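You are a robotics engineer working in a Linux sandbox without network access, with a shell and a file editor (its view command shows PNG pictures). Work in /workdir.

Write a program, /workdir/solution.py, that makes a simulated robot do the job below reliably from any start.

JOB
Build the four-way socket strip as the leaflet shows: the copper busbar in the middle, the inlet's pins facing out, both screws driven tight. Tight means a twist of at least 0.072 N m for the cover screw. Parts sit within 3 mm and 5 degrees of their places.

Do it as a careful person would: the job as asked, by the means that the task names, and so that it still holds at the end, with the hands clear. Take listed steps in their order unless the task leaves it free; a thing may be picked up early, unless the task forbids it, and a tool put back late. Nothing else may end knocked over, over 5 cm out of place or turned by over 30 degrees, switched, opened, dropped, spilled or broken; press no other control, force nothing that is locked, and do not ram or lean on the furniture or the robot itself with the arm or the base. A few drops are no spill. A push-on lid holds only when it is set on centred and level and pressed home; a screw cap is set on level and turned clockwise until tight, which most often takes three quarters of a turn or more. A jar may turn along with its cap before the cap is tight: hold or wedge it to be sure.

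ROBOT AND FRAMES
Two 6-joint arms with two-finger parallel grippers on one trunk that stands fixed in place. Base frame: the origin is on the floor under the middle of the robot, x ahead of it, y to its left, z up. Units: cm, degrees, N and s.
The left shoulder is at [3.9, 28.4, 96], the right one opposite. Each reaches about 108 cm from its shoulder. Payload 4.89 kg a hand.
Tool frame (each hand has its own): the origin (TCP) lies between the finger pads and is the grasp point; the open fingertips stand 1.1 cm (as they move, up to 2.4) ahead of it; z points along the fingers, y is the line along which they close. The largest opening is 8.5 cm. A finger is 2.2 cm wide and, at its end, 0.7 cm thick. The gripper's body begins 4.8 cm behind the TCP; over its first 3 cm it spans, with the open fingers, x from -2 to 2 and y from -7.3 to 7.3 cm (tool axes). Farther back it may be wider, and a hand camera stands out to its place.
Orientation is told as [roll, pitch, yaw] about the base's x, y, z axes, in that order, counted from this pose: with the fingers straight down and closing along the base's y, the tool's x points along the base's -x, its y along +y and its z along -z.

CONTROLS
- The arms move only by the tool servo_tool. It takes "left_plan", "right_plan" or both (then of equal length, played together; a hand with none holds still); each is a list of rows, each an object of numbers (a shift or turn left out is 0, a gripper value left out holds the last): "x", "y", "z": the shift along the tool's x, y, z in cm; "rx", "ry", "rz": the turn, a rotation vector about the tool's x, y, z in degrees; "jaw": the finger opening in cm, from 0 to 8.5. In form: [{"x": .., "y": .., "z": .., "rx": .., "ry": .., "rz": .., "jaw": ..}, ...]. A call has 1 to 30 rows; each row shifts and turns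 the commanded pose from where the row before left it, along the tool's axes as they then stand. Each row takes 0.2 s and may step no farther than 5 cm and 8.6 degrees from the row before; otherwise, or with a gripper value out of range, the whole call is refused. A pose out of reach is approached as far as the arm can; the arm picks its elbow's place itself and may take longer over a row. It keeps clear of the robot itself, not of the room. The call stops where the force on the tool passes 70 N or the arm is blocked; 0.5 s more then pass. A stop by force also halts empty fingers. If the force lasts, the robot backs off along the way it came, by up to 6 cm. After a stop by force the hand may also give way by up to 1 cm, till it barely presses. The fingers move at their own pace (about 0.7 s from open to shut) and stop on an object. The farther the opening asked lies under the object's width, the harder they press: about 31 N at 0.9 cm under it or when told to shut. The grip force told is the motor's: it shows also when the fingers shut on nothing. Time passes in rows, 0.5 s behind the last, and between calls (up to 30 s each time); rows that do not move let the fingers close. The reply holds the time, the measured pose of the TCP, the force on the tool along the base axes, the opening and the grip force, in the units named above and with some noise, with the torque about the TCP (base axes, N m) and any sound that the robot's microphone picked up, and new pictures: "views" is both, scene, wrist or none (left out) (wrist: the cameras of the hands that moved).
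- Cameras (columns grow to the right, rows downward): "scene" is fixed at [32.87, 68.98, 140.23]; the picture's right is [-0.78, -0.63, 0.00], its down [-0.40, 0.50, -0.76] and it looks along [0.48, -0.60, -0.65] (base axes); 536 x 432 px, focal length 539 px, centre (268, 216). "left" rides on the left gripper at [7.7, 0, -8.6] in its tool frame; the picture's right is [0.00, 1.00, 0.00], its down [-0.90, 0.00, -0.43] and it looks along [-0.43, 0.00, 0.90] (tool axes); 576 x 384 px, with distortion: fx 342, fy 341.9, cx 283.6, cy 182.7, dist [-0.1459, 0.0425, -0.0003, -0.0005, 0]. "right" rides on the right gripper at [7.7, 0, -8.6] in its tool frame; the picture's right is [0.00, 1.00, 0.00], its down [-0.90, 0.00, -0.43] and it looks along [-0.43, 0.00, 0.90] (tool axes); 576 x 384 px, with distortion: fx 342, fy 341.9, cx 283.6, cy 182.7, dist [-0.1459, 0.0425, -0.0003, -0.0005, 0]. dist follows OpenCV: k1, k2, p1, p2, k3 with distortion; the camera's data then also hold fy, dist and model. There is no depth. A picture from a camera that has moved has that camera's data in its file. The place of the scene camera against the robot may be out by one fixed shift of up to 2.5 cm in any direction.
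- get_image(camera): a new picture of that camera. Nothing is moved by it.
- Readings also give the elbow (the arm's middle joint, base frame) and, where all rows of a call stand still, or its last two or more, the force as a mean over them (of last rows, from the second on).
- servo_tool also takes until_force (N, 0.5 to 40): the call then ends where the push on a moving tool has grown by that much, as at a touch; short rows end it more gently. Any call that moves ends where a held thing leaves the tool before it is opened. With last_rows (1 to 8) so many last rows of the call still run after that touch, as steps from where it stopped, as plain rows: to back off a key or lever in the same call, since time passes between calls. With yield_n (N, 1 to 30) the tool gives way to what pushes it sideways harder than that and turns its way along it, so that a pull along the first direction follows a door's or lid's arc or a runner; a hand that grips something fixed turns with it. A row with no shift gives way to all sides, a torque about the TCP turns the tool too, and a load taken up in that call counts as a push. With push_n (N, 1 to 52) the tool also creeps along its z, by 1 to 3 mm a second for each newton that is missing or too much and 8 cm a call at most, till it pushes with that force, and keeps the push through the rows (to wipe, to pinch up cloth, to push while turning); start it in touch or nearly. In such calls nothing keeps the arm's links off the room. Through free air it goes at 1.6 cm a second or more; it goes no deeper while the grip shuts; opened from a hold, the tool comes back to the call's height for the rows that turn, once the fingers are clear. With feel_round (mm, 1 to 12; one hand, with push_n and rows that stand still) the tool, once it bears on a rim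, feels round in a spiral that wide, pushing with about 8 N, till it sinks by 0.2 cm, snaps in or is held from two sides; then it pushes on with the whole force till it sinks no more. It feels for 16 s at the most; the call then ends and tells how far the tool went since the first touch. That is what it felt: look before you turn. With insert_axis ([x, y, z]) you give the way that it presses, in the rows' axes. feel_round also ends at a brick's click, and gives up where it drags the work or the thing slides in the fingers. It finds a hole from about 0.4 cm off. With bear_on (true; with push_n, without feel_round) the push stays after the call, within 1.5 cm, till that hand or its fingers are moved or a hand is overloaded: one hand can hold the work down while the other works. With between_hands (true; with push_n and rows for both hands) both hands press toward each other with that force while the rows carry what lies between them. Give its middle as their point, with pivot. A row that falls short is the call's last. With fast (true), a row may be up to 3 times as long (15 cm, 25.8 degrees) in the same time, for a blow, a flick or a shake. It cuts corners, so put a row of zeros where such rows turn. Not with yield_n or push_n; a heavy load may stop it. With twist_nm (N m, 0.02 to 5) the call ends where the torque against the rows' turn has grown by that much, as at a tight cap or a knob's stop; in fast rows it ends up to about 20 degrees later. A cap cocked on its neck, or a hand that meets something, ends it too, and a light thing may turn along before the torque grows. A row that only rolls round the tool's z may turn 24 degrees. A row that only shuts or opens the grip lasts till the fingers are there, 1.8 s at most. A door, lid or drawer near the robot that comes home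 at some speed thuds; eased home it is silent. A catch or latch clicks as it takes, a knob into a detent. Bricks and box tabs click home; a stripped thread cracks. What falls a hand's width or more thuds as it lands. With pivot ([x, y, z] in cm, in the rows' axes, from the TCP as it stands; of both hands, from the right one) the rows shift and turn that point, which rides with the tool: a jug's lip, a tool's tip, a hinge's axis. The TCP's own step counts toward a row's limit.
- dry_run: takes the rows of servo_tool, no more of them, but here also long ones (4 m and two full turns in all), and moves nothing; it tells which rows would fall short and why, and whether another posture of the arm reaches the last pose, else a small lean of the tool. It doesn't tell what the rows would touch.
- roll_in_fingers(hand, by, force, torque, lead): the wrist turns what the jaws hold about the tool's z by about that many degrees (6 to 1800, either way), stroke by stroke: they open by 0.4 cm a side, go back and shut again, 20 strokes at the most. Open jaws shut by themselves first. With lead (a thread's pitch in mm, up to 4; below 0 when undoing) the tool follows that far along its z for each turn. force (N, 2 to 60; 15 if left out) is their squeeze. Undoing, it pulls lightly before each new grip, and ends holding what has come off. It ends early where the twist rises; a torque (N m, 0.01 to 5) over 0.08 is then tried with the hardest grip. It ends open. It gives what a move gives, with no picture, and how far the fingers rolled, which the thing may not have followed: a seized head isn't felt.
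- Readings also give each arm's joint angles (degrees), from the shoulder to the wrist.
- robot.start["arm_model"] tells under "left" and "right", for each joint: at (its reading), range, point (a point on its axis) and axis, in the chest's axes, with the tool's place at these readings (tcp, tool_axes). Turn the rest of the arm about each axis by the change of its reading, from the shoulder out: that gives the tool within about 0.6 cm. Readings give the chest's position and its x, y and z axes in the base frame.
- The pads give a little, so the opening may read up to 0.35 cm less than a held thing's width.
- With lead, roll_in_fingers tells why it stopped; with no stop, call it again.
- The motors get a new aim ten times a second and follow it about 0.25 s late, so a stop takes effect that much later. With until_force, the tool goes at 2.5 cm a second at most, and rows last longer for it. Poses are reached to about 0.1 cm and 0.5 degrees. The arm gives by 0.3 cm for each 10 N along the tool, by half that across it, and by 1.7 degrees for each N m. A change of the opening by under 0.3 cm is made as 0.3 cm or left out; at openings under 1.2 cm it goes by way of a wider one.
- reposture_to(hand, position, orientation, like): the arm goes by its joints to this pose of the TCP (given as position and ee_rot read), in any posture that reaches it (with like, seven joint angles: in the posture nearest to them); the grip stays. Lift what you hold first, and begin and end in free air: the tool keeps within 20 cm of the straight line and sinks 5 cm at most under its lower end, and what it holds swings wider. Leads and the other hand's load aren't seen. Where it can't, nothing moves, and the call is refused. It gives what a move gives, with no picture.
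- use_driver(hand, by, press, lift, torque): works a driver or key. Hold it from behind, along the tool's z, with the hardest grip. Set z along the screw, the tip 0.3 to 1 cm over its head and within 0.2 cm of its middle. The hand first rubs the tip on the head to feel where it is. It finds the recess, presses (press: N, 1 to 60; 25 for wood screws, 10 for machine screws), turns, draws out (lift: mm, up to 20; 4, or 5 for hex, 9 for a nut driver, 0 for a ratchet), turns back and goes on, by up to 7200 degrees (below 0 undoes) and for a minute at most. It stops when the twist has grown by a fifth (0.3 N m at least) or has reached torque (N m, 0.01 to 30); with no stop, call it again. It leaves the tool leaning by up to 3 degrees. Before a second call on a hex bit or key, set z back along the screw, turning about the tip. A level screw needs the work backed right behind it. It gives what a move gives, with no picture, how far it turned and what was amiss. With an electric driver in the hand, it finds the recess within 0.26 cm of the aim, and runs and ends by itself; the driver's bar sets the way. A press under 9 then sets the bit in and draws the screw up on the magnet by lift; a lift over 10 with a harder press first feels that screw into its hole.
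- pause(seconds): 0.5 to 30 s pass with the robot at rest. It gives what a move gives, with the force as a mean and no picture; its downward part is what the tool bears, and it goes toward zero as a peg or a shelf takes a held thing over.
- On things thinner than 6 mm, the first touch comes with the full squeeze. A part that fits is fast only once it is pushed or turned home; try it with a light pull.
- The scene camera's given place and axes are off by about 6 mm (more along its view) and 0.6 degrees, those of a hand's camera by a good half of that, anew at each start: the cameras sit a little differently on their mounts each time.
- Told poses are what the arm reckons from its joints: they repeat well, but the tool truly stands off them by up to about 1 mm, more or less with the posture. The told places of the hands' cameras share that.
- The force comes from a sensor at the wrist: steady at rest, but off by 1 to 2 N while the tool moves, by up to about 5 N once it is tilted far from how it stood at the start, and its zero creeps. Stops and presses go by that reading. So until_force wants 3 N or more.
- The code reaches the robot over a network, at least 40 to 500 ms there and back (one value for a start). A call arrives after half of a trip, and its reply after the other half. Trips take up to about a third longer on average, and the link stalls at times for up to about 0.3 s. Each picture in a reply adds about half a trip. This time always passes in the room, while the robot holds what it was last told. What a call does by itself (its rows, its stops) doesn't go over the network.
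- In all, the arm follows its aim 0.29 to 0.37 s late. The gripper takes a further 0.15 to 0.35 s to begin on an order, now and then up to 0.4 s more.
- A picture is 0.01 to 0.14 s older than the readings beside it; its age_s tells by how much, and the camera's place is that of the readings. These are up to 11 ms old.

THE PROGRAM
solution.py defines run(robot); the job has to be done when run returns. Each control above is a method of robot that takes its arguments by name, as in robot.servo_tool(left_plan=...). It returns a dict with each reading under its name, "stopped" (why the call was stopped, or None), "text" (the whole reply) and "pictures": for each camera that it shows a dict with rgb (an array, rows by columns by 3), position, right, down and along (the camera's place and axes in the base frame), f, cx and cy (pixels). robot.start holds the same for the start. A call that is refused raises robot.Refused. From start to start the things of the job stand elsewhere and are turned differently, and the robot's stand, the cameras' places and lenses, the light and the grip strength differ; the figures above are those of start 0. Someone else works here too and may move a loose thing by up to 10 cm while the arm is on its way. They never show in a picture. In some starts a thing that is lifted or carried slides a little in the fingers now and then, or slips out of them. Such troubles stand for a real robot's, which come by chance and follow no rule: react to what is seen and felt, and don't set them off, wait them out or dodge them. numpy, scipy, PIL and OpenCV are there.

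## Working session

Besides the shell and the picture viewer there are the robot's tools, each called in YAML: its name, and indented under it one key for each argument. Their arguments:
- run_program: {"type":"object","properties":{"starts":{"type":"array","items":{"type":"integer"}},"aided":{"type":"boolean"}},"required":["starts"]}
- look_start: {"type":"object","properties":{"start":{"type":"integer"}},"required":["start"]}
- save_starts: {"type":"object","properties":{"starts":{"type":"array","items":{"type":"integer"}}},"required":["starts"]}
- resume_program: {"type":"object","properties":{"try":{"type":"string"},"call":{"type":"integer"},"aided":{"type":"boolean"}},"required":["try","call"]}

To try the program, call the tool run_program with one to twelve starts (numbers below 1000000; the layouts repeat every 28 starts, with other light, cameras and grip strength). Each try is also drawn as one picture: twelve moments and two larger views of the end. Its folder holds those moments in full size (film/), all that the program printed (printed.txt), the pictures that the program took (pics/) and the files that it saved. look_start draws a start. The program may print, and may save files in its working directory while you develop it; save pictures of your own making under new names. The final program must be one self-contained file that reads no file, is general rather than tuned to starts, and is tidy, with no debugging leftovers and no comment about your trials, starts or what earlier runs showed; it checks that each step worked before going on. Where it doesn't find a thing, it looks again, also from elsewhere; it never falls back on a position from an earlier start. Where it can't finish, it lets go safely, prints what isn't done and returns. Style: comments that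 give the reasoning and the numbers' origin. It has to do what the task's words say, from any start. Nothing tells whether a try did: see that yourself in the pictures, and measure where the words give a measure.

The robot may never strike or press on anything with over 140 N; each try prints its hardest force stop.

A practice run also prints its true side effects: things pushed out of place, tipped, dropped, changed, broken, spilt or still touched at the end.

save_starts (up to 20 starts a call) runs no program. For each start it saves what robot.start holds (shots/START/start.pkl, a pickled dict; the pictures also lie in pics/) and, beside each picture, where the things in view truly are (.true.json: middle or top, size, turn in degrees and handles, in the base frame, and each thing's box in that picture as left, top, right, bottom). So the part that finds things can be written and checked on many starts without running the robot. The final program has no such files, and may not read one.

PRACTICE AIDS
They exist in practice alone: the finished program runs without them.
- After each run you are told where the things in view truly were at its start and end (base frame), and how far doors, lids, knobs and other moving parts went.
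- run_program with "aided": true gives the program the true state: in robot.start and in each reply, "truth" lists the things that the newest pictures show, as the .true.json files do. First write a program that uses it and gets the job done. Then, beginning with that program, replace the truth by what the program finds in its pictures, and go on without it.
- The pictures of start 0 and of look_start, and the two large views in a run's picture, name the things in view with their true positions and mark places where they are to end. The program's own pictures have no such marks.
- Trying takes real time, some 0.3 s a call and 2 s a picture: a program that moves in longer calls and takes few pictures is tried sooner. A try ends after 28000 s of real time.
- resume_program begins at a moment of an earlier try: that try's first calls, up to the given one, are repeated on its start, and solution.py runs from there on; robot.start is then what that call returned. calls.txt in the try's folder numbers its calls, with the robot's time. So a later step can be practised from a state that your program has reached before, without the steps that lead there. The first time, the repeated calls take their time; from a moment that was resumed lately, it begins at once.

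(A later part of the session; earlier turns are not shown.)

```bash
cd /workdir && cat src/40_views.py
```

```text
# ---------------------------------------------------------------------------------------------
# Seeing: models are laid over the hand cameras' pictures and pulled onto the edges there
# ---------------------------------------------------------------------------------------------

# Spreads (shifts, then turns) by which a fit may move a thing.
ON_BENCH = (1, 1, 0.005, 0.01, 0.01, 20)
ANY_POSE = (1, 1, 1, 15, 15, 20)


def tip_reach(opening):
    """How far the fingertips stand ahead of the TCP; they swing on links 5.7 cm long."""
    return 2.4 - 5.7 + math.sqrt(5.7 ** 2 - ((opening - 1.3) / 2) ** 2)


def finger_boxes(opening, margin=0.0):
    """Pads, their backings, knuckles and links in the tool frame, as the other hand sees them."""
    tip = tip_reach(opening)
    boxes = [(2.2, 0, 0.7, 3.75, 0), (1.6, 0.7, 1.35, 3.75, 0.55), (3, 0, 3.3, 6, 3.7), (4, 1, 3.9, 11, 5.6)]
    return [(oblong(width + 2 * margin, outer - inner + 2 * margin, 0, side * (opening + inner + outer) / 2),
             tip - back - margin, tip - front + margin)
            for width, inner, outer, back, front in boxes for side in (-1, 1)]


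class View:
    """A picture of a hand's camera.

    The camera's place is reckoned from the tool's, so that the two share their errors.
    """

    def __init__(self, picture, hand):
        self.picture, self.hand, self.tool = picture, hand, hand.pose
        self.fingers = Solid(finger_boxes(hand.opening + 0.3, 0.15) + [(oblong(4.4, 9), -9, -4.4)])
        self.image = cv2.GaussianBlur(picture["rgb"].astype(np.float32), (0, 0), 0.7)
        self.height, self.width = self.image.shape[:2]
        self.colours = self._colour_cells()
        # The median over 31 pixels wipes out what is as thin as a screw.
        self.stands_out = np.clip(length(np.log((self.image + 8) / (cv2.medianBlur(picture["rgb"], 31) + 8.0))) / 0.25, 0, 1)

    def _colour_cells(self):
        red, green, blue = np.moveaxis(np.log(self.image + 8), 2, 0)
        colour = np.dstack([red - green, blue - green, (red + green + blue) / 3])
        mat = (colour[..., 0] < -0.2) & (colour[..., 1] < 0.1) & (green > 3.6)
        usual = np.median(colour[mat], axis=0) if mat.sum() > 500 else np.array([-0.35, -0.14, 4.5])
        mat &= (np.abs(colour - usual) < (0.15, 0.1, 0.8)).all(2)
        # Shadows and glare change slowly over the bench, so the mat's brightness is taken locally.
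        sums = cv2.blur(np.dstack([mat * (colour[..., 2] - usual[2]), mat]), (121, 121))
        colour -= usual
        colour[..., 2] -= sums[..., 0] / (sums[..., 1] + 0.02)
        cell = np.round((colour - COLOUR_LOW) / COLOUR_STEP).astype(int)
        return np.ravel_multi_index(np.moveaxis(cell, 2, 0), COLOUR_CELLS, mode="clip").astype(np.int32)

    @property
    def camera(self):
        return self.tool @ self.hand.mount

    def pixels(self, points):
        seen = apply(inverse(self.camera), points)
        x, y = np.moveaxis(seen[..., :2] / np.maximum(seen[..., 2:], 0.1), -1, 0)
        k1, k2, p1, p2, k3 = self.picture["dist"]
        r = np.minimum(x * x + y * y, 2.0)  # the lens model only holds as far as the corners
        radial = 1 + r * (k1 + r * (k2 + r * k3))
        u = x * radial + 2 * p1 * x * y + p2 * (r + 2 * x * x)
        v = y * radial + 2 * p2 * x * y + p1 * (r + 2 * y * y)
        return np.stack([self.picture["f"] * u + self.picture["cx"], self.picture["fy"] * v + self.picture["cy"]], -1)

    def shows(self, points, others=()):
        """Which points lie in the picture with neither the fingers nor `others` in front."""
        pixels = self.pixels(points)
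        shown = ((pixels > 4) & (pixels < (self.width - 5, self.height - 5))).all(1)
        for solid, T in [(self.fingers, self.tool), *others]:
            back = inverse(T)
            shown[shown] = ~solid.hides(apply(back, points[shown]), apply(back, self.camera[:3, 3]))
        return shown

    def covered_by(self, others):
        """Mask of the pixels that belong to these things, with a seam of 2 pixels."""
        mask = np.zeros((self.height, self.width), np.uint8)
        for solid, T in others:
            for corners in solid.corners:
                a, b = np.split(apply(T, corners), 2)
                for part in np.linspace(0, 0.75, 4):  # in pieces, since the lens bends long edges
                    ring = np.vstack([c + share * (np.roll(c, 1, 0) - c) for c in (a, b) for share in (part, part + 0.25)])
                    cv2.fillConvexPoly(mask, cv2.convexHull(np.round(self.pixels(ring)).astype(np.int32)), 1)
        return cv2.dilate(mask, np.ones((5, 5), np.uint8)) > 0

    def paint_at(self, pixels, paint):
        """How well these pixels go with a paint. Steel is told from white and grey by being on thin things only."""
        u, v = np.moveaxis(np.round(pixels).astype(int), -1, 0)
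        at = np.clip(v, 0, self.height - 1), np.clip(u, 0, self.width - 1)
        return PAINT_TABLE[paint, self.colours[at]] * np.where(paint == PAINT_NUMBER["steel"], self.stands_out[at], 1)

    def shades_at(self, pixels):
        """The logarithms of red, green and blue at a table of pixels."""
        return np.log(cv2.remap(self.image, pixels.astype(np.float32), None, cv2.INTER_LINEAR) + 8)


class Edges:
    """The edge points of a shape that one view shows, about three pixels apart."""

    def __init__(self, view, shape, T, others=()):
        self.view, self.shape = view, shape
        eye = apply(inverse(T), view.camera[:3, 3])
        self.pixels_per_cm = view.picture["f"] / length(eye - shape.middle)
        index, outline = shape.facing(eye, self.pixels_per_cm * shape.SPACING / 2.5)
        shown = view.shows(apply(T, shape.points[index]), others)
        self.index, self.outline = index[shown], outline[shown]

    def match(self, T, reach, by_paint=False):
        """Seeks each point's edge up to `reach` pixels across it.

        By paint, only the outline is sought, as the place where the thing's colour ends: that is
        coarse, but is not led astray by other edges. Returns the points, the pixels that each moves
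        across its edge per cm of shift, the pixels that it has to move, and how sure that is.
        """
        view, shape, index = self.view, self.shape, self.index
        points = apply(T, shape.points[index])
        at = view.pixels(points)
        rates = np.stack([view.pixels(points + 0.01 * axis) - at for axis in AXES], -1) / 0.01 @ T[:3, :3]
        along = unit(np.einsum("npk,nk->np", rates, shape.tangents[index]))
        across = np.c_[-along[:, 1], along[:, 0]]
        rate = np.einsum("npk,np->nk", rates, across)
        outward = np.where(self.outline[:, None], (shape.face1 + shape.face2)[index], shape.brighter[index])
        side = np.sign((rate * outward).sum(1))[:, None]
        # A rounded edge's outline lies inside that of a sharp one.
        inset = sum(np.abs((rate * face[index]).sum(1)) for face in (shape.face1, shape.face2)) - length(rate)
        at = at - (shape.ROUNDING * inset * (self.outline & ~shape.smooth[index]))[:, None] * side * across
        steps = np.arange(-reach - 1, reach + 1.1, 0.5)
        lines = at[:, None] + steps[:, None] * across[:, None]
        lines = np.stack([lines + k * along[:, None] for k in (-1, 0, 1)]).astype(np.float32)
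        paint = shape.paint[index, None]
        self.painted = view.paint_at(at[:, None] - side[..., None] * across[:, None] * [[0.8], [1.6], [2.6]], paint).max(1)
        if by_paint:
            profile = ndimage.gaussian_filter1d(view.paint_at(lines, paint).mean(0), 1.5, axis=1)
            slope = np.maximum(-side * (profile[:, 2:] - profile[:, :-2]), 0) * self.outline[:, None] * 50
        else:
            profile = sum(cv2.remap(view.image, line, None, cv2.INTER_CUBIC) for line in lines) / 3
            change = profile[:, 2:] - profile[:, :-2]
            hole = (side != 0) & ~self.outline[:, None]  # a hole is darker than its rim
            slope = np.where(hole, np.maximum(side * change.sum(2) / math.sqrt(3), 0), length(change))
        before, slope, after, steps = slope[:, :-2], slope[:, 1:-1], slope[:, 2:], steps[2:-2]
        peak = (slope >= before) & (slope > after)
        best = np.arange(len(index)), np.argmax(peak * np.sqrt(slope) * np.exp(-0.5 * (steps / reach) ** 2), axis=1)
        between = 0.5 * (before - after)[best] / np.minimum((before - 2 * slope + after)[best], -1e-6)
        sure = peak[best] * np.clip((slope[best] - 2) / 8, 0, 1)  # the grain makes slopes of about 2
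        return points, rate @ T[:3, :3].T, steps[best[1]] + 0.5 * np.clip(between, -1, 1), sure


def pose_rates(points, rate, frame):
    """Pixels per cm and per degree when the points shift and turn in the given frame."""
    turn = np.radians(np.cross(points - frame[:3, 3], rate))
    return np.hstack([rate @ frame[:3, :3], turn @ frame[:3, :3]])


def robust_step(rates, misses, sure, reach, spread, so_far, worth=150):
    """Least squares that discounts stray edges and holds the sum of the steps to `spread`."""
    stiffness = 1 / np.square(spread)
    sure = sure * min(1, worth / len(sure))  # neighbouring points err alike, so more tell no more
    step = np.zeros(len(spread))
    for _ in range(5):
        weight = sure / (1 + ((misses - rates @ step) / (0.25 * reach)) ** 2)
        step = np.linalg.solve(rates.T @ (rates * weight[:, None]) + np.diag(stiffness),
                               rates.T @ (weight * misses) - stiffness * so_far)
    return step


def fit(shape, T, views, spread=ON_BENCH, others=(), doubt=0.0, frame=None):
    """The pose near T in which the shape lies on the pictures' edges, and how well, from 0 to 1.

    `doubt` is how many cm T may be off. `spread` is told in `frame`, or about the shape's middle.
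    """
    frame = pose(apply(T, shape.middle)) if frame is None else frame
    rounds = [(doubt * share, True) for share in (1, 1, 0.6, 0.4) if doubt]
    rounds += [(0.15, False), (0.1, False), (0, False), (0, False)]
    so_far, edges = np.zeros(6), []
    for number, (slack, by_paint) in enumerate(rounds):
        if number % 2 == 0:
            edges = [e for e in (Edges(view, shape, T, others) for view in views) if len(e.index) > 8]
        if not edges:
            return T, 0.0
        reach = max(2, min(25, round(slack * max(e.pixels_per_cm for e in edges))))
        points, rate, misses, sure = map(np.concatenate, zip(*[e.match(T, reach, by_paint) for e in edges]))
        step = robust_step(pose_rates(points, rate, frame), misses, sure, reach, spread, so_far)
        T = frame @ pose(step[:3], step[3:]) @ inverse(frame) @ T
        frame = frame @ pose(step[:3])
        so_far += step
    outline = np.concatenate([e.outline for e in edges])
    found = sure / (1 + (misses / np.maximum(0.9, 0.045 * length(rate))) ** 4)
    painted = np.concatenate([e.painted for e in edges])
    return T, float(np.average(np.where(outline, found * painted, found), weights=np.where(outline, 1, 0.5)))


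def fit_in_jaws(shape, T, view, others, pads):
    """Like `fit` for a held thing. The `pads` square it, but it may be off along their x, or have slid down.

    Seen from so near, a dark thing's colours tell little, so it is judged by its edges alone, and
    most by those that a shift would have moved. One view hardly tells the two kinds of shift apart
    in a small thing, so a slide has to fit clearly better.
    """
    across, down = (0.1, 0.05, 0.01, 0.03, 0.05, 0.1), (0.01, 0.05, 0.1, 0.03, 0.05, 0.1)
    starts = [(x * X, across) for x in (0, -0.15, 0.15, -0.3, 0.3)]
    starts += [(z * UP, down) for z in np.arange(0.2, min(2.7, np.ptp(shape.hull[:, 2]) - 0.3), 0.2)]
    if shape is SCREW:  # its head is too short to be squared well, and a slide along its length does no harm
        starts = [(0 * X, (0.02, 0.05, 0.01, 0.03, 0.05, 3))]
    if shape is DRIVER:  # it is seen end on, so that a shift across would be taken for a slide along it
        pads, starts = T, [(-z * UP, (0.005, 0.005, 0.1, 0.01, 0.01, 3)) for z in np.arange(-0.4, 2.7, 0.2)]
    fits = [(0.0, T, 0.0)]
    for shift, spread in starts:
        found, _ = fit(shape, shifted(T, pads[:3, :3] @ shift), [view], spread, others, frame=pads)
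        edges = Edges(view, shape, found, others)
        if len(edges.index) > 8:
            _, rate, misses, sure = edges.match(found, 3)
            weights = np.abs(rate @ view.camera[:3, 1]) + 0.3 * length(rate)
            quality = np.average(sure * (np.abs(misses) < 1.5), weights=weights)
            x, _, z = np.abs((found - T)[:3, 3] @ pads[:3, :3])
            fits.append((quality - 0.5 * x - min(0.5 * z, 0.1), found, quality))
    return max(fits, key=lambda found: found[0])[1:]


def mark_contrast(kind, T, views, others):
    """How plainly a kind's marks show at T: about 0.1 if they are missing, over 0.4 if they are there."""
    contrasts, weights = [0.25], [0.5]  # what is told of marks that are out of sight
    for view in views:
        eye = apply(inverse(T), view.camera[:3, 3])
        facing = T @ flat(0, 0, 0, math.degrees(math.atan2(eye[1], eye[0]))) if kind is SCREW else T
        points = apply(facing, kind.marks)
        pixels = view.pixels(points)
        shades = view.shades_at(pixels)
        sharp = np.clip(length(pixels[:, 1] - pixels[:, 2]) / 2 - 2.5, 0, 1)  # the blur is about three pixels wide
        contrasts += [*length(shades[:, 1:] - shades[:, :1]).min(1)]
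        weights += [*sharp * view.shows(points[:, 0], [(kind, facing), *others])]
    return np.average(contrasts, weights=weights)


def find_head(hole, views):
    """Seeks a screw's head over a hole in the cover, as a circle that is darker than the white around it.

    Gives the middle of the head's underside in the hole's frame, and how plainly it shows, from 0 to 1.
    """
    places = np.mgrid[-0.9:0.91:0.06, -0.9:0.91:0.06, -0.2:1.6:0.06].reshape(3, -1).T
    circle, plain = disc(2, corners=24), 0
    for view in views:
        middles = view.pixels(apply(hole, places))[:, None]
        radius = 0.44 * view.picture["f"] / length((view.camera - hole)[:3, 3])
        inside, outside = (view.shades_at(middles + (radius + step) * circle).mean(2) for step in (-1.5, 1.5))
        plain += np.sqrt(np.clip((outside - inside) / 0.3, 0, 1)).mean(1) / len(views)
    return places[np.argmax(plain)], plain.max()


def right_way_round(kind, T, views, others):
    """T, or the pose with half a turn more on the bench if the marks show clearly better there."""
    other = turned(T, 180 * UP, apply(T, kind.middle))
    if len(kind.marks) and mark_contrast(kind, other, views, others) > mark_contrast(kind, T, views, others) + 0.1:
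        return other
    return T


def calibrate(hand, shape, T, views):
    """Corrects the camera's mount so that all views put the shape in one place.

    The arm errs by up to 1 mm with its posture, so each view may shift the shape by that much.
    Returns the place and the share of edges that agree to within a pixel.
    """
    spread = (1, 1, 0.001, 0.01, 0.01, 5) + (0.5, 0.5, 0.8, 0.6, 0.6, 0.6) + (0.15,) * 3 * len(views)
    so_far = np.zeros(len(spread))
    for reach, by_paint in [(25, True), (20, True), (12, True), (8, True), (5, False), (3, False)] + 3 * [(2, False)]:
        matches = []
        for view, own, shift in zip(views, np.eye(len(views)), so_far[12:].reshape(-1, 3)):
            edges = Edges(view, shape, shifted(T, shift))
            if len(edges.index) > 8:
                points, rate, misses, sure = edges.match(shifted(T, shift), reach, by_paint)
                rates = [pose_rates(points, rate, T), -pose_rates(points, rate, view.camera), np.kron(own, rate)]
                matches.append((np.hstack(rates), misses, sure))
        rates, misses, sure = map(np.concatenate, zip(*matches))
        step = robust_step(rates, misses, sure, reach, spread, so_far, 900)
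        T = T @ pose(step[:3], step[3:6])
        hand.mount = hand.mount @ pose(step[6:9], step[9:12])
        so_far += step
    return T, float(np.mean(sure * (np.abs(misses) < 1)))


def grid_over(area, cell):
    return np.stack(np.meshgrid(np.arange(*area[0], cell), np.arange(*area[1], cell), indexing="ij"), -1)


def paint_signs(views, points, paints, others):
    """Each view's sign of these paints at a grid of points; NaN where it shows `others` or nothing."""
    flat_points = points.reshape(-1, 3)
    signs = np.full((len(views), len(flat_points)), np.nan, np.float32)
    for sign, view in zip(signs, views):
        shown = view.shows(flat_points)
        pixels = view.pixels(flat_points[shown])
        covered = view.covered_by(others)[tuple(np.round(pixels[:, ::-1].T).astype(int))]
        sign[shown] = np.where(covered, np.nan, np.max([view.paint_at(pixels, paint) for paint in paints], axis=0))
    return signs.reshape(-1, *points.shape[:-1])


def likely_places(kind, rest, views, area, floor, others, count):
    """Poses at which the bench, seen from above, shows a patch of that kind's size and colour.

    `floor` gives the height under points, and NaN where nothing can lie.
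    """
    size = np.ptp(apply(rest, kind.hull), axis=0)[:2]
    cell = 0.2 if size.min() < 1.5 else 0.3 if size.min() < 5 else 0.5
    grid = grid_over(area, cell)
    level = apply(rest, kind.middle)[2] if kind is SCREW else apply(rest, kind.corners[0])[:, 2].max() - 0.1
    signs = paint_signs(views, np.dstack([grid, np.nan_to_num(floor(grid)) + level]), kind.paints, others)
    # What lies at another height shows at other places from view to view, hence the least sign.
    mean = np.nansum(signs, 0) / np.maximum(np.isfinite(signs).sum(0), 1)
    patch = (mean + np.nan_to_num(np.fmin.reduce(signs))).astype(np.float32) / 2
    half = int(length(size) / 2 / cell) + 4
    offsets = cell * np.stack(np.mgrid[-half:half + 1, -half:half + 1], -1)
    yaws = np.linspace(0, 180, max(6, int(3 * size.max())), endpoint=False)
    answers = []
    for yaw in yaws:
        outside = (np.abs(offsets @ flat(0, 0, 0, yaw)[:2, :2]) - size / 2).max(2) / cell
        inner, rim = np.clip(0.5 - outside, 0, 1), (outside > 1) & (outside < 3.5)
        answers.append(cv2.filter2D(patch, -1, inner / inner.sum() - 0.7 * rim / rim.sum()))
    answer = np.max(answers, 0) * np.isfinite(floor(grid))
    places = []
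    while len(places) < count and answer.max() > 0.08:
        peak = np.unravel_index(np.argmax(answer), answer.shape)
        places.append(flat(*grid[peak], floor(grid[peak]), yaws[np.argmax([a[peak] for a in answers])]))
        answer[(np.abs((grid - grid[peak]) @ places[-1][:2, :2]) < 0.6 * size + 0.6).all(2)] = 0
    return places


def mat_around(footprint, size, views, others):
    """The share of bare mat in what the views show closely around a footprint of that size."""
    ring = apply(footprint, [(*point, 0) for a, b, _ in sides(oblong(*size + 1.2)) for point in np.linspace(a, b, 6)])
    signs = [view.paint_at(view.pixels(ring), PAINT_NUMBER["mat"])[view.shows(ring, others)] for view in views]
    return np.mean(np.concatenate([[1.0], *signs]) > 0.08)


def judge(kind, T, views, others):
    """A factor on the quality of a fit at a new place: thin evidence and missing marks count against it."""
    shown = sum(view.shows(apply(T, kind.points[::7]), others).mean() for view in views)
    factor = np.interp(shown, (0.3, 1, 2), (0.3, 0.9, 1))
    if len(kind.marks):
        contrasts = (0.25, 0.4, 0.5) if kind is SCREW else (0.1, 0.25, 0.4)
        factor *= np.interp(mark_contrast(kind, T, views, others), contrasts, (0.4, 0.9, 1))
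    return factor


def search(kind, rests, views, area, floor, others, count, spread=ON_BENCH):
    """Fits of that kind at its `count` likeliest places for each way to lie, as (quality, pose).

    Unless it is sought on the bench only, just the things of its own colour are masked.
    """
    masked = [(other, T) for other, T in others if spread is ON_BENCH or set(other.paints) & set(kind.paints)]
    fits = []
    for rest in rests:
        size = np.ptp(apply(rest, kind.hull), axis=0)[:2]
        period = kind.period if abs(rest[2, 2]) > 0.9 else 360
        step = 180 if size.max() > 1.7 * size.min() else 45
        for place in likely_places(kind, rest, views, area, floor, masked, count):
            near = sorted((view for view in views if view.shows(apply(place, [0.5 * UP]), others)[0]),
                          key=lambda view: length(view.camera[:3, 3] - place[:3, 3]))[:3]
            for yaw in range(0, period, step):
                T, quality = fit(kind, place @ flat(0, 0, 0, yaw) @ rest, near, spread, others, doubt=0.8)
                if kind.name in (BASE.name, COVER.name) and quality:  # they are sought before the cameras agree
                    quality = np.mean([fit(kind, T, [view], ON_BENCH, others, 0.5)[1] for view in near])
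                if kind is SCREW and spread is ON_BENCH:  # the edges of the leaflet and of labels look like one
                    quality *= np.interp(mat_around(T @ inverse(rest), size, near, [*others, (kind, T)]), (0.5, 0.85), (0.2, 1))
                fits.append((quality * judge(kind, T, near, others), T))
    return fits
```

```bash
cd /workdir && cat src/50_hands.py src/60_bench.py
```

```text
# ---------------------------------------------------------------------------------------------
# The hands
# ---------------------------------------------------------------------------------------------


class Setback(Exception):
    """A step went wrong; looking again and trying anew may mend it."""


def tool_pose(point, yaw, tilt=0.0):
    """Fingers that close level, leaning about that line; a positive tilt lifts the camera."""
    return flat(*point, yaw) @ pose(turn=(0, tilt, 0)) @ FINGERS_DOWN


def yaw_and_tilt(T):
    return math.degrees(math.atan2(-T[0, 1], T[1, 1])), math.degrees(math.atan2(T[2, 0], -T[2, 2]))


def hand_boxes(opening):
    """The whole hand in its tool frame: fingers, body, housing, the box on that, and the camera."""
    return finger_boxes(opening) + [(oblong(4, 14.8), -9.5, -4.7), (oblong(8, 8), -20, -9.5),
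                                    (oblong(2.6, 4, -4.3), -11.8, -8), (oblong(4, 4.6, 8), -11.3, -8)]


@functools.cache
def hand_points(opening):
    """Points all over the hand's skin, closer together toward the fingertips."""
    points = []
    for outline, back, front in hand_boxes(opening):
        spacing = 0.3 if front > 0 else 0.6 if front > -4 else 1.2
        (x0, y0), (x1, y1) = outline.min(0), outline.max(0)
        lines = [np.linspace(a, b, 2 + int((b - a) / spacing)) for a, b in ((x0, x1), (y0, y1), (back, front))]
        block = np.stack(np.meshgrid(*lines, indexing="ij"), -1)
        skin = np.ones(block.shape[:3], bool)
        skin[1:-1, 1:-1, 1:-1] = False
        points.append(block[skin])
    return np.vstack(points)


class Hand:
    """One arm with its gripper and camera. Link lengths and the wrist's range are the arm model's."""

    STRETCH = 81.7  # upper arm and forearm in line
    ROLL_LIMIT = 170  # the last joint turns 175 degrees either way

    def __init__(self, robot, name):
        self.robot, self.name, self.side = robot, name, 1 if name == "left" else -1
        self.shoulder = np.array([6.0, 42.0 * self.side, 96.0])
        self.park = tool_pose((42, 48 * self.side, 106), 0)
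        self.pads = np.eye(4)  # in the tool's frame: where they last gripped, with the axes that were level then
        self.note(robot.start)
        camera = robot.start["pictures"][name]
        self.mount = inverse(self.pose) @ framed(camera["right"], camera["down"], camera["along"], camera["position"])

    def note(self, reply):
        self.pose = pose(reply[f"{self.name}_position"])
        self.pose[:3, :3] = Rotation.from_euler("xyz", reply[f"{self.name}_ee_rot"], degrees=True).as_matrix()
        self.pose = self.pose @ FINGERS_DOWN
        self.opening = reply[f"{self.name}_grip_width"]
        self.force = np.array(reply[f"{self.name}_force"])
        return reply

    def call(self, control, **arguments):
        try:
            return self.note(getattr(self.robot, control)(**arguments))
        except self.robot.Refused as refusal:
            raise Setback(str(refusal)) from refusal

    @property
    def is_out(self):
        return length(self.pose[:3, 3] - self.park[:3, 3]) > 5

    def posture(self, T):
        """For a tool pose: how much farther the arm could stretch, the last joint's angle, and the
        middles of the wrist's three joints."""
        last = T[:3, 3] - 24.2 * T[:3, 2]
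        out = (last - self.shoulder)[:2]
        bearing = math.atan2(out[1], out[0]) + self.side * math.asin(min(1, 13.4 / length(out)))
        normal = np.array([-math.sin(bearing), math.cos(bearing), 0])  # of the plane in which the arm bends
        (x, y, z), (nx, ny, _) = T[:3, 2], normal
        axis = unit((-z * ny, z * nx, x * ny - y * nx))  # at right angles to the tool's z and to that normal
        middle = last - 10 * axis
        first = middle + 13.4 * self.side * normal
        roll = math.degrees(math.atan2(axis @ T[:3, 1], -axis @ T[:3, 0]))
        return self.STRETCH - length(first - self.shoulder), roll, np.array([last, middle, first])

    def reaches(self, T, spare=0.8):
        slack, roll, _ = self.posture(T)
        return spare < slack < 55 and abs(roll) < self.ROLL_LIMIT - 3 * spare

    def can_work_at(self, T):
        """Is it in reach, with the jaws level and the wrist well above the bench?"""
        return abs(T[2, 1]) < 0.3 and abs(yaw_and_tilt(T)[1]) < 62 and self.reaches(T)

    def within_reach(self, T):
        """T, drawn level toward the shoulder as far as need be."""
        for _ in range(4):
            T = shifted(T, max(0, 0.6 - self.posture(T)[0]) * unit((self.shoulder - T[:3, 3]) * (1, 1, 0)))
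        return T

    def play(self, poses, jaw=None, views="none", **options):
        """Goes through the poses. Only a touch that was asked for may stop it."""
        for first in range(0, len(poses), 30):
            chunk = poses[first:first + 30]
            steps = [inverse(a) @ b for a, b in zip([self.pose] + chunk, chunk)]
            rows = [dict(zip(("x", "y", "z", "rx", "ry", "rz"), map(float, np.r_[step[:3, 3], rotvec(step)])))
                    for step in steps]
            if jaw is not None and first == 0:
                rows[0]["jaw"] = float(np.clip(jaw, 0, 8.5))
            reply = self.call("servo_tool", **{f"{self.name}_plan": rows}, views=views, **options)
            if reply["stopped"]:
                if not options or "left the tool" in reply["stopped"]:
                    raise Setback(reply["stopped"])
                break
        return reply

    def go(self, *goals, step=2.0, **options):
        """Goes in straight lines; the last row stands still, so that the pose is read at rest."""
        poses = [self.pose]
        for goal in goals:
            way = inverse(poses[-1]) @ goal
            count = max(1, math.ceil(length(way[:3, 3]) / step), math.ceil(length(rotvec(way)) / 8))
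            poses += on_the_way(poses[-1], goal, count)
        return self.play(poses[1:] + poses[-1:], **options)

    def touch(self, goal, force=5.0, step=0.08):
        """Goes toward the goal until something resists, and tells whether something did."""
        return bool(self.go(goal, step=step, until_force=force)["stopped"])

    def lower(self, goal, beyond, step=0.1):
        """Goes down to the goal and a little beyond, slowly at the end, unless something resists."""
        return self.touch(raised(goal, 1.0), 8, 0.5) or self.touch(raised(goal, -beyond), 5, step)

    def descend(self, *goals):
        """Goes down a way that should be free, and backs off if it is not."""
        if self.go(*goals, step=0.5, until_force=8)["stopped"]:
            self.rise(2)
            raise Setback("the hand met something on its way down")

    def rise(self, by):
        self.go(raised(self.pose, 0.6 * by), self.within_reach(raised(self.pose, by)), step=0.9)

    def settle(self, goal, radius):
        """Brings the tool over the goal to within 0.3 mm, and points `radius` from it nearly as well.

        The joints stick on short moves, so every correction comes down afresh from 1 cm above,
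        and since each arrival scatters, later corrections are averaged with the earlier ones.
        """
        for trial in range(1, 6):
            shift, turn = goal[:3, 3] - self.pose[:3, 3], rotvec(goal @ inverse(self.pose))
            if length(shift[:2]) < 0.03 and abs(shift[2]) < 0.2 and length(turn) < min(0.35, 3 / radius):
                return
            share = 1 / max(1, trial - 1)
            target = shifted(turned(self.pose, turn * share, self.pose[:3, 3]), shift * share)
            self.descend(raised(target, 1), target)

    def set_jaw(self, opening):
        self.play([self.pose], jaw=opening)

    def grip(self):
        self.set_jaw(0)
        self.pads = pose((0, 0, tip_reach(self.opening) - 0.5), (0, yaw_and_tilt(self.pose)[1], 0))

    def back_off(self, by):
        self.go(self.pose @ pose((0, 0, -by)))

    def look(self):
        return View(self.play([self.pose], views="wrist")["pictures"][self.name], self)


# ---------------------------------------------------------------------------------------------
# The bench and what is known to be on it
# ---------------------------------------------------------------------------------------------

BENCH_TOP = 74.0
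ROOM = np.array([[40.0, 130.0], [-90.0, 90.0]])  # the part of the floor plan that is mapped
WORK_AREA = np.array([[50.0, 114.0], [-75.0, 65.0]])  # all that the arms reach of the bench
CELL = 0.1
STRAYING = 10  # how far someone else may move a thing
STOCK = ([BASE, COVER, RACK, DRIVER_BLOCK, SCREW_BLOCK, DRIVER, COPPER, BRASS, BRASS] + 4 * [INSERT] + 4 * [SHUTTER]
         + [ROCKER, INLET, CUTOUT, SURGE_BLOCK, LENS, SCREW, SCREW])
LOADED = (BASE, DRIVER_BLOCK)  # things stand loose in these, so they are rather slid than lifted


class Thing:
    """A thing whose pose follows its holder: a hand, another thing or None. It is lost until seen."""

    def __init__(self, kind):
        self.kind, self.holder, self.local, self.lost = kind, None, np.eye(4), True
        self.first_taken_at = None
        self.missed_with = []  # tool poses at which it escaped the jaws

    def put(self, T, holder=None):
        self.holder, self.local, self.lost = holder, inverse(holder.pose) @ T if holder else T, False

    def lose(self):
        self.put(self.pose)
        self.lost = True

    @property
    def pose(self):
        return self.holder.pose @ self.local if self.holder else self.local

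    @property
    def middle(self):
        return apply(self.pose, self.kind.middle)

    @property
    def root(self):
        """The thing at the bottom of the stack that this one is part of."""
        return self.holder.root if isinstance(self.holder, Thing) else self

    def rides_on(self, holder):
        return self.holder is holder or isinstance(self.holder, Thing) and self.holder.rides_on(holder)


def cells_of(points):
    """Index of the map's cells under these points."""
    return tuple(np.clip(np.round((points[..., k] - low) / CELL).astype(int), 0, round((high - low) / CELL) - 1)
                 for k, (low, high) in enumerate(ROOM))


def round_kernel(radius, cell=CELL):
    size = 2 * round(radius / cell) + 1
    return cv2.getStructuringElement(cv2.MORPH_ELLIPSE, (size, size))


def clash(kind, T, other):
    """Would a thing of that kind at T take up the same room as the other one? Pockets don't count."""
    def inside(a, at_a, b, at_b):
        core = 0.8 * a.points[::5] + 0.2 * a.middle
        return b.contains(apply(inverse(at_b) @ at_a, np.vstack([core, 0.5 * (core + a.middle)]))).mean() > 0.15
    pair = {kind, other.kind}
    if T[2, 3] > BENCH_TOP + 0.2 and (pair & {BASE, RACK, DRIVER_BLOCK, COVER} or pair == {INSERT, SHUTTER}):
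        return False
    return inside(kind, T, other.kind, other.pose) or inside(other.kind, other.pose, kind, T)


class Obstacles:
    """The height of everything on the bench, widened by margins."""

    UNDER_JOINT = np.c_[np.vstack([disc(12), disc(6)]), np.full(40, -6)]  # the wrist's joints are 12 cm thick

    def __init__(self, heights):
        self.heights, self.widened = heights, {}

    def clear_of(self, points, margin, gap):
        if margin not in self.widened:
            self.widened[margin] = cv2.dilate(self.heights, round_kernel(margin))
        return (points[:, 2] > self.widened[margin][cells_of(points)] + gap).all()

    def admit(self, hand, T, opening, margin, gap):
        """Is there room for the hand at T, and for its wrist?"""
        return (self.clear_of(apply(T, hand_points(round(opening, 1))), margin, gap)
                and self.clear_of((hand.posture(T)[2][:, None] + self.UNDER_JOINT).reshape(-1, 3), 0.75, 1))


class Bench:
    def __init__(self):
        self.stock = [Thing(kind) for kind in STOCK]
        self.on_mat = np.ones(np.round(np.ptp(ROOM, axis=1) / CELL).astype(int), bool)
        self.clutter = np.full(self.on_mat.shape, BENCH_TOP - 0.2, np.float32)  # fingertips may graze the mat

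    @property
    def things(self):
        return [thing for thing in self.stock if not thing.root.lost]

    @property
    def lost(self):
        return [thing for thing in self.stock if thing.lost]

    def all(self, kind):
        return [thing for thing in self.stock if thing.kind is kind]

    def carried_by(self, holder):
        """The things that move with a hand or a thing, the thing itself included."""
        return [thing for thing in self.stock if thing is holder or thing.rides_on(holder)]

    def others(self, *but):
        """Kind and pose of the things, but for these and what they carry."""
        left_out = [thing for holder in but for thing in self.carried_by(holder)]
        return [(thing.kind, thing.pose) for thing in self.things if thing not in left_out]

    def shape_of(self, thing):
        """A thing's shape together with what stands in it."""
        parts = [(part.kind, inverse(thing.pose) @ part.pose) for part in self.stock
                 if part.rides_on(thing) and part.kind is not SCREW]
        return assembled(thing.kind, tuple((kind, *np.round([*T[:3, 3], yaw_of(T)], 2)) for kind, T in parts))

    def floor(self, points):
        """The bench's height at these points, and NaN beside it."""
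        return np.where(self.on_mat[cells_of(points)], BENCH_TOP, np.nan)

    def map_room(self, views):
        """Maps how far the mat goes, and what stands on it besides the known things (leaflet, bins)."""
        cell = 0.5
        grid = grid_over(ROOM, cell)
        signs = paint_signs(views, np.dstack([grid, np.full(grid.shape[:2], BENCH_TOP)]), [PAINT_NUMBER["mat"]], ())
        mat = cv2.morphologyEx(np.uint8(np.fmax.reduce(signs) > 0.5), cv2.MORPH_OPEN, round_kernel(1, cell))
        outline = cv2.fillConvexPoly(np.zeros_like(mat), cv2.convexHull(cv2.findNonZero(mat)), 1)
        known = cv2.dilate(self.heights(bare=True), round_kernel(1.5))[cells_of(grid)] > BENCH_TOP
        unknown = np.uint8((mat == 0) & ~known & (np.cumsum(outline, axis=0) > 0))
        unknown = cv2.morphologyEx(unknown, cv2.MORPH_OPEN, round_kernel(3, cell))
        # Only a thing's foot shows where it stands. It is taken to rise from there as steeply as
        # the leaflet does, the tallest of them.
        rise = np.zeros(mat.shape, np.float32)
        for row in range(1, len(rise)):
            rise[row] = unknown[row] * np.minimum(rise[row - 1] + 3 * cell, 28)
        inner = cv2.erode(outline, round_kernel(1, cell), borderValue=0)
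        size = self.on_mat.shape[::-1]
        self.on_mat = cv2.resize(inner, size, interpolation=cv2.INTER_NEAREST) > 0
        self.clutter = BENCH_TOP - 0.2 + cv2.resize(rise, size, interpolation=cv2.INTER_NEAREST)

    def heights(self, but=(), bare=False):
        """The map of the known things; unless `bare`, also of the clutter and of where lost things may be."""
        heights = np.zeros_like(self.clutter)
        prisms = [apply(T, corners) for kind, T in self.others(*but) for corners in kind.corners]
        for thing in () if bare else self.lost:
            around = (apply(thing.pose, thing.kind.hull)[:, None, :2] + disc(2 * STRAYING)).reshape(-1, 2)
            prisms.append(np.c_[around, np.full(len(around), BENCH_TOP + 4.5)])
        for corners in sorted(prisms, key=lambda corners: corners[:, 2].max()):
            outline = np.round((corners[:, :2] - ROOM[:, 0])[:, ::-1] * 16 / CELL).astype(np.int32)
            cv2.fillConvexPoly(heights, cv2.convexHull(outline), float(corners[:, 2].max()), shift=4)
        return heights if bare else np.maximum(heights, self.clutter)

    def obstacles(self, *but):
        return Obstacles(self.heights(but))

    def room_around(self, *but):
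        """For each cell, the distance to the nearest thing or to the mat's edge."""
        free = np.uint8(self.on_mat & (self.heights(but) <= BENCH_TOP))
        return cv2.distanceTransform(free, cv2.DIST_L2, 5) * CELL

    def free_places(self, thing, rest, yaws, cost, enough=3.5):
        """For each yaw the most open place for a thing, allowing for `cost` of its outline's points.

        Gives (merit, pose), best first. Room counts up to `enough`; upright fingers can use 3.5 cm.
        """
        grid, room = grid_over(WORK_AREA, 1.0), self.room_around(thing)
        half = np.ptp(apply(rest, thing.kind.hull), axis=0)[:2] / 2
        footprint = np.array([*itertools.product(*(np.linspace(-h, h, 2 + int(h)) for h in half))])
        places = []
        for yaw in yaws:
            points = grid[:, :, None] + footprint @ flat(0, 0, 0, yaw)[:2, :2].T
            free = room[cells_of(points)].min(2)
            merit = np.where(free > 1.1, np.minimum(free, enough) - cost(points), -np.inf)
            merit -= 0.02 * length(grid - thing.middle[:2])
            if thing.kind in LOADED:
                start = apply(thing.pose, np.c_[footprint, np.zeros(len(footprint))])[:, :2]
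                way = [room[cells_of(start + share * (points - start))].min(2) for share in np.arange(0.2, 1, 0.2)]
                merit -= 4 * (np.min(way, axis=0) < 1)
            best = np.unravel_index(np.argmax(merit), merit.shape)
            if np.isfinite(merit[best]):
                places.append((merit[best], flat(*grid[best], BENCH_TOP, yaw) @ rest))
        return sorted(places, key=lambda place: -place[0])

    def review(self, views):
        """Gives up as lost what these views should show plainly but don't."""
        for thing in [thing for thing in self.things if not thing.holder]:
            shape = self.shape_of(thing)
            others = self.others(thing) + [(lost.kind, lost.pose) for lost in self.lost]  # those may be lying on it
            near = [view for view in views
                    if length(view.camera[:3, 3] - thing.middle) < 35 and view.shows(thing.middle[None], others)[0]]
            if len(near) > 1 and fit(shape, thing.pose, near, ON_BENCH, others, 0.5)[1] < 0.15:
                thing.lose()

    def take_stock(self, views, area=WORK_AREA, least=0.27, fallen=False):
        """Seeks the lost things in these views; `fallen` ones also tipped over or on top of others.

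        Large things come first, so that they are no longer mistaken for small ones.
        """
        for kind in dict.fromkeys(thing.kind for thing in self.lost):
            self._accept(kind, self._in_holder(kind, views), 0.25 if kind is DRIVER else 0.45)
            lost = [thing for thing in self.all(kind) if thing.lost]
            if lost:
                shape, others = self.shape_of(lost[0]), self.others()
                fits = search(shape, kind.rests[:None if fallen else 1], views, area, self.floor, others, len(lost) + 5)
                # A freer fit is always a little better, hence the handicap.
                fits += [(quality - 0.08, T) for quality, T in (self._on_others(shape, lost, views, area) if fallen else ())]
                # The leaflet has long white edges and grey drawings, so more is asked of the cover and the base.
                white = PAINT_NUMBER["white"] in shape.paints
                self._accept(kind, fits, 0.6 if white else 0.45 if kind is BASE else least)

    def _on_others(self, shape, lost, views, area):
        """Fits in any pose: where the lost things were last, and on or against other things."""
        others, tops = self.others(), cv2.dilate(self.heights(bare=True), round_kernel(0.4))
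        tops = np.where(cv2.dilate(tops, round_kernel(1.5)) > 0, np.maximum(tops, BENCH_TOP), np.nan)
        fits = search(shape, lost[0].kind.rests, views, area, lambda points: tops[cells_of(points)], others, 3, ANY_POSE)
        for thing, doubt in itertools.product(lost, (0, 0.7)):
            T, quality = fit(shape, thing.pose, views, ANY_POSE, others, doubt)
            fits.append((quality * judge(shape, T, views, others), T))
        return fits

    def is_supported(self, kind, T):
        """Would it neither float nor be sunk in the bench at T?"""
        points = apply(T, kind.points)
        gaps = points[:, 2] - np.maximum(cv2.dilate(self.heights(bare=True), round_kernel(0.4))[cells_of(points)], BENCH_TOP)
        return points[:, 2].min() > BENCH_TOP - 0.3 and gaps.min() < 0.4

    def _accept(self, kind, fits, least):
        """Gives the lost things of that kind the best of these places at which they can be."""
        # Where the jaws have shut on nothing before, it is likely a look-alike.
        misses = np.array([tool[:2, 3] for thing in self.all(kind) for tool in thing.missed_with]).reshape(-1, 2)
        fits = [(quality - min(0.08 * np.sum(length(misses - T[:2, 3]) < 4), 0.24), T) for quality, T in fits]
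        for quality, T in sorted(fits, key=lambda found: -found[0]):
            thing = next((thing for thing in self.all(kind) if thing.lost), None)
            if (thing and quality > least and self.is_supported(kind, T)
                    and not any(clash(kind, T, other) for other in self.things)):
                thing.put(T, self.all(DRIVER_BLOCK)[0] if kind is DRIVER and T[2, 2] > 0.9 else None)
                thing.quality = quality  # DEV

    def _in_holder(self, kind, views):
        """Fits of the screwdriver in its block, or of a busbar in the rack."""
        def tried(shape, T):
            return fit(shape, T, views, ON_BENCH, self.others(), doubt=0.6)[::-1]

        fits = []
        for holder in self.things:
            if kind is DRIVER and holder.kind is DRIVER_BLOCK:
                fits += [tried(DRIVER, holder.pose @ flat(0, 0, BLOCK_FLOOR, yaw)) for yaw in (0, 30)]
            if kind in (COPPER, BRASS) and holder.kind is RACK:
                for y in RACK_GROOVES:
                    metals = {metal: tried(metal, holder.pose @ pose((0, y, POCKET_FLOOR))) for metal in (COPPER, BRASS)}
                    fits += [metals[kind]] * (metals[kind] is max(metals.values(), key=lambda found: found[0]))
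        return fits
```

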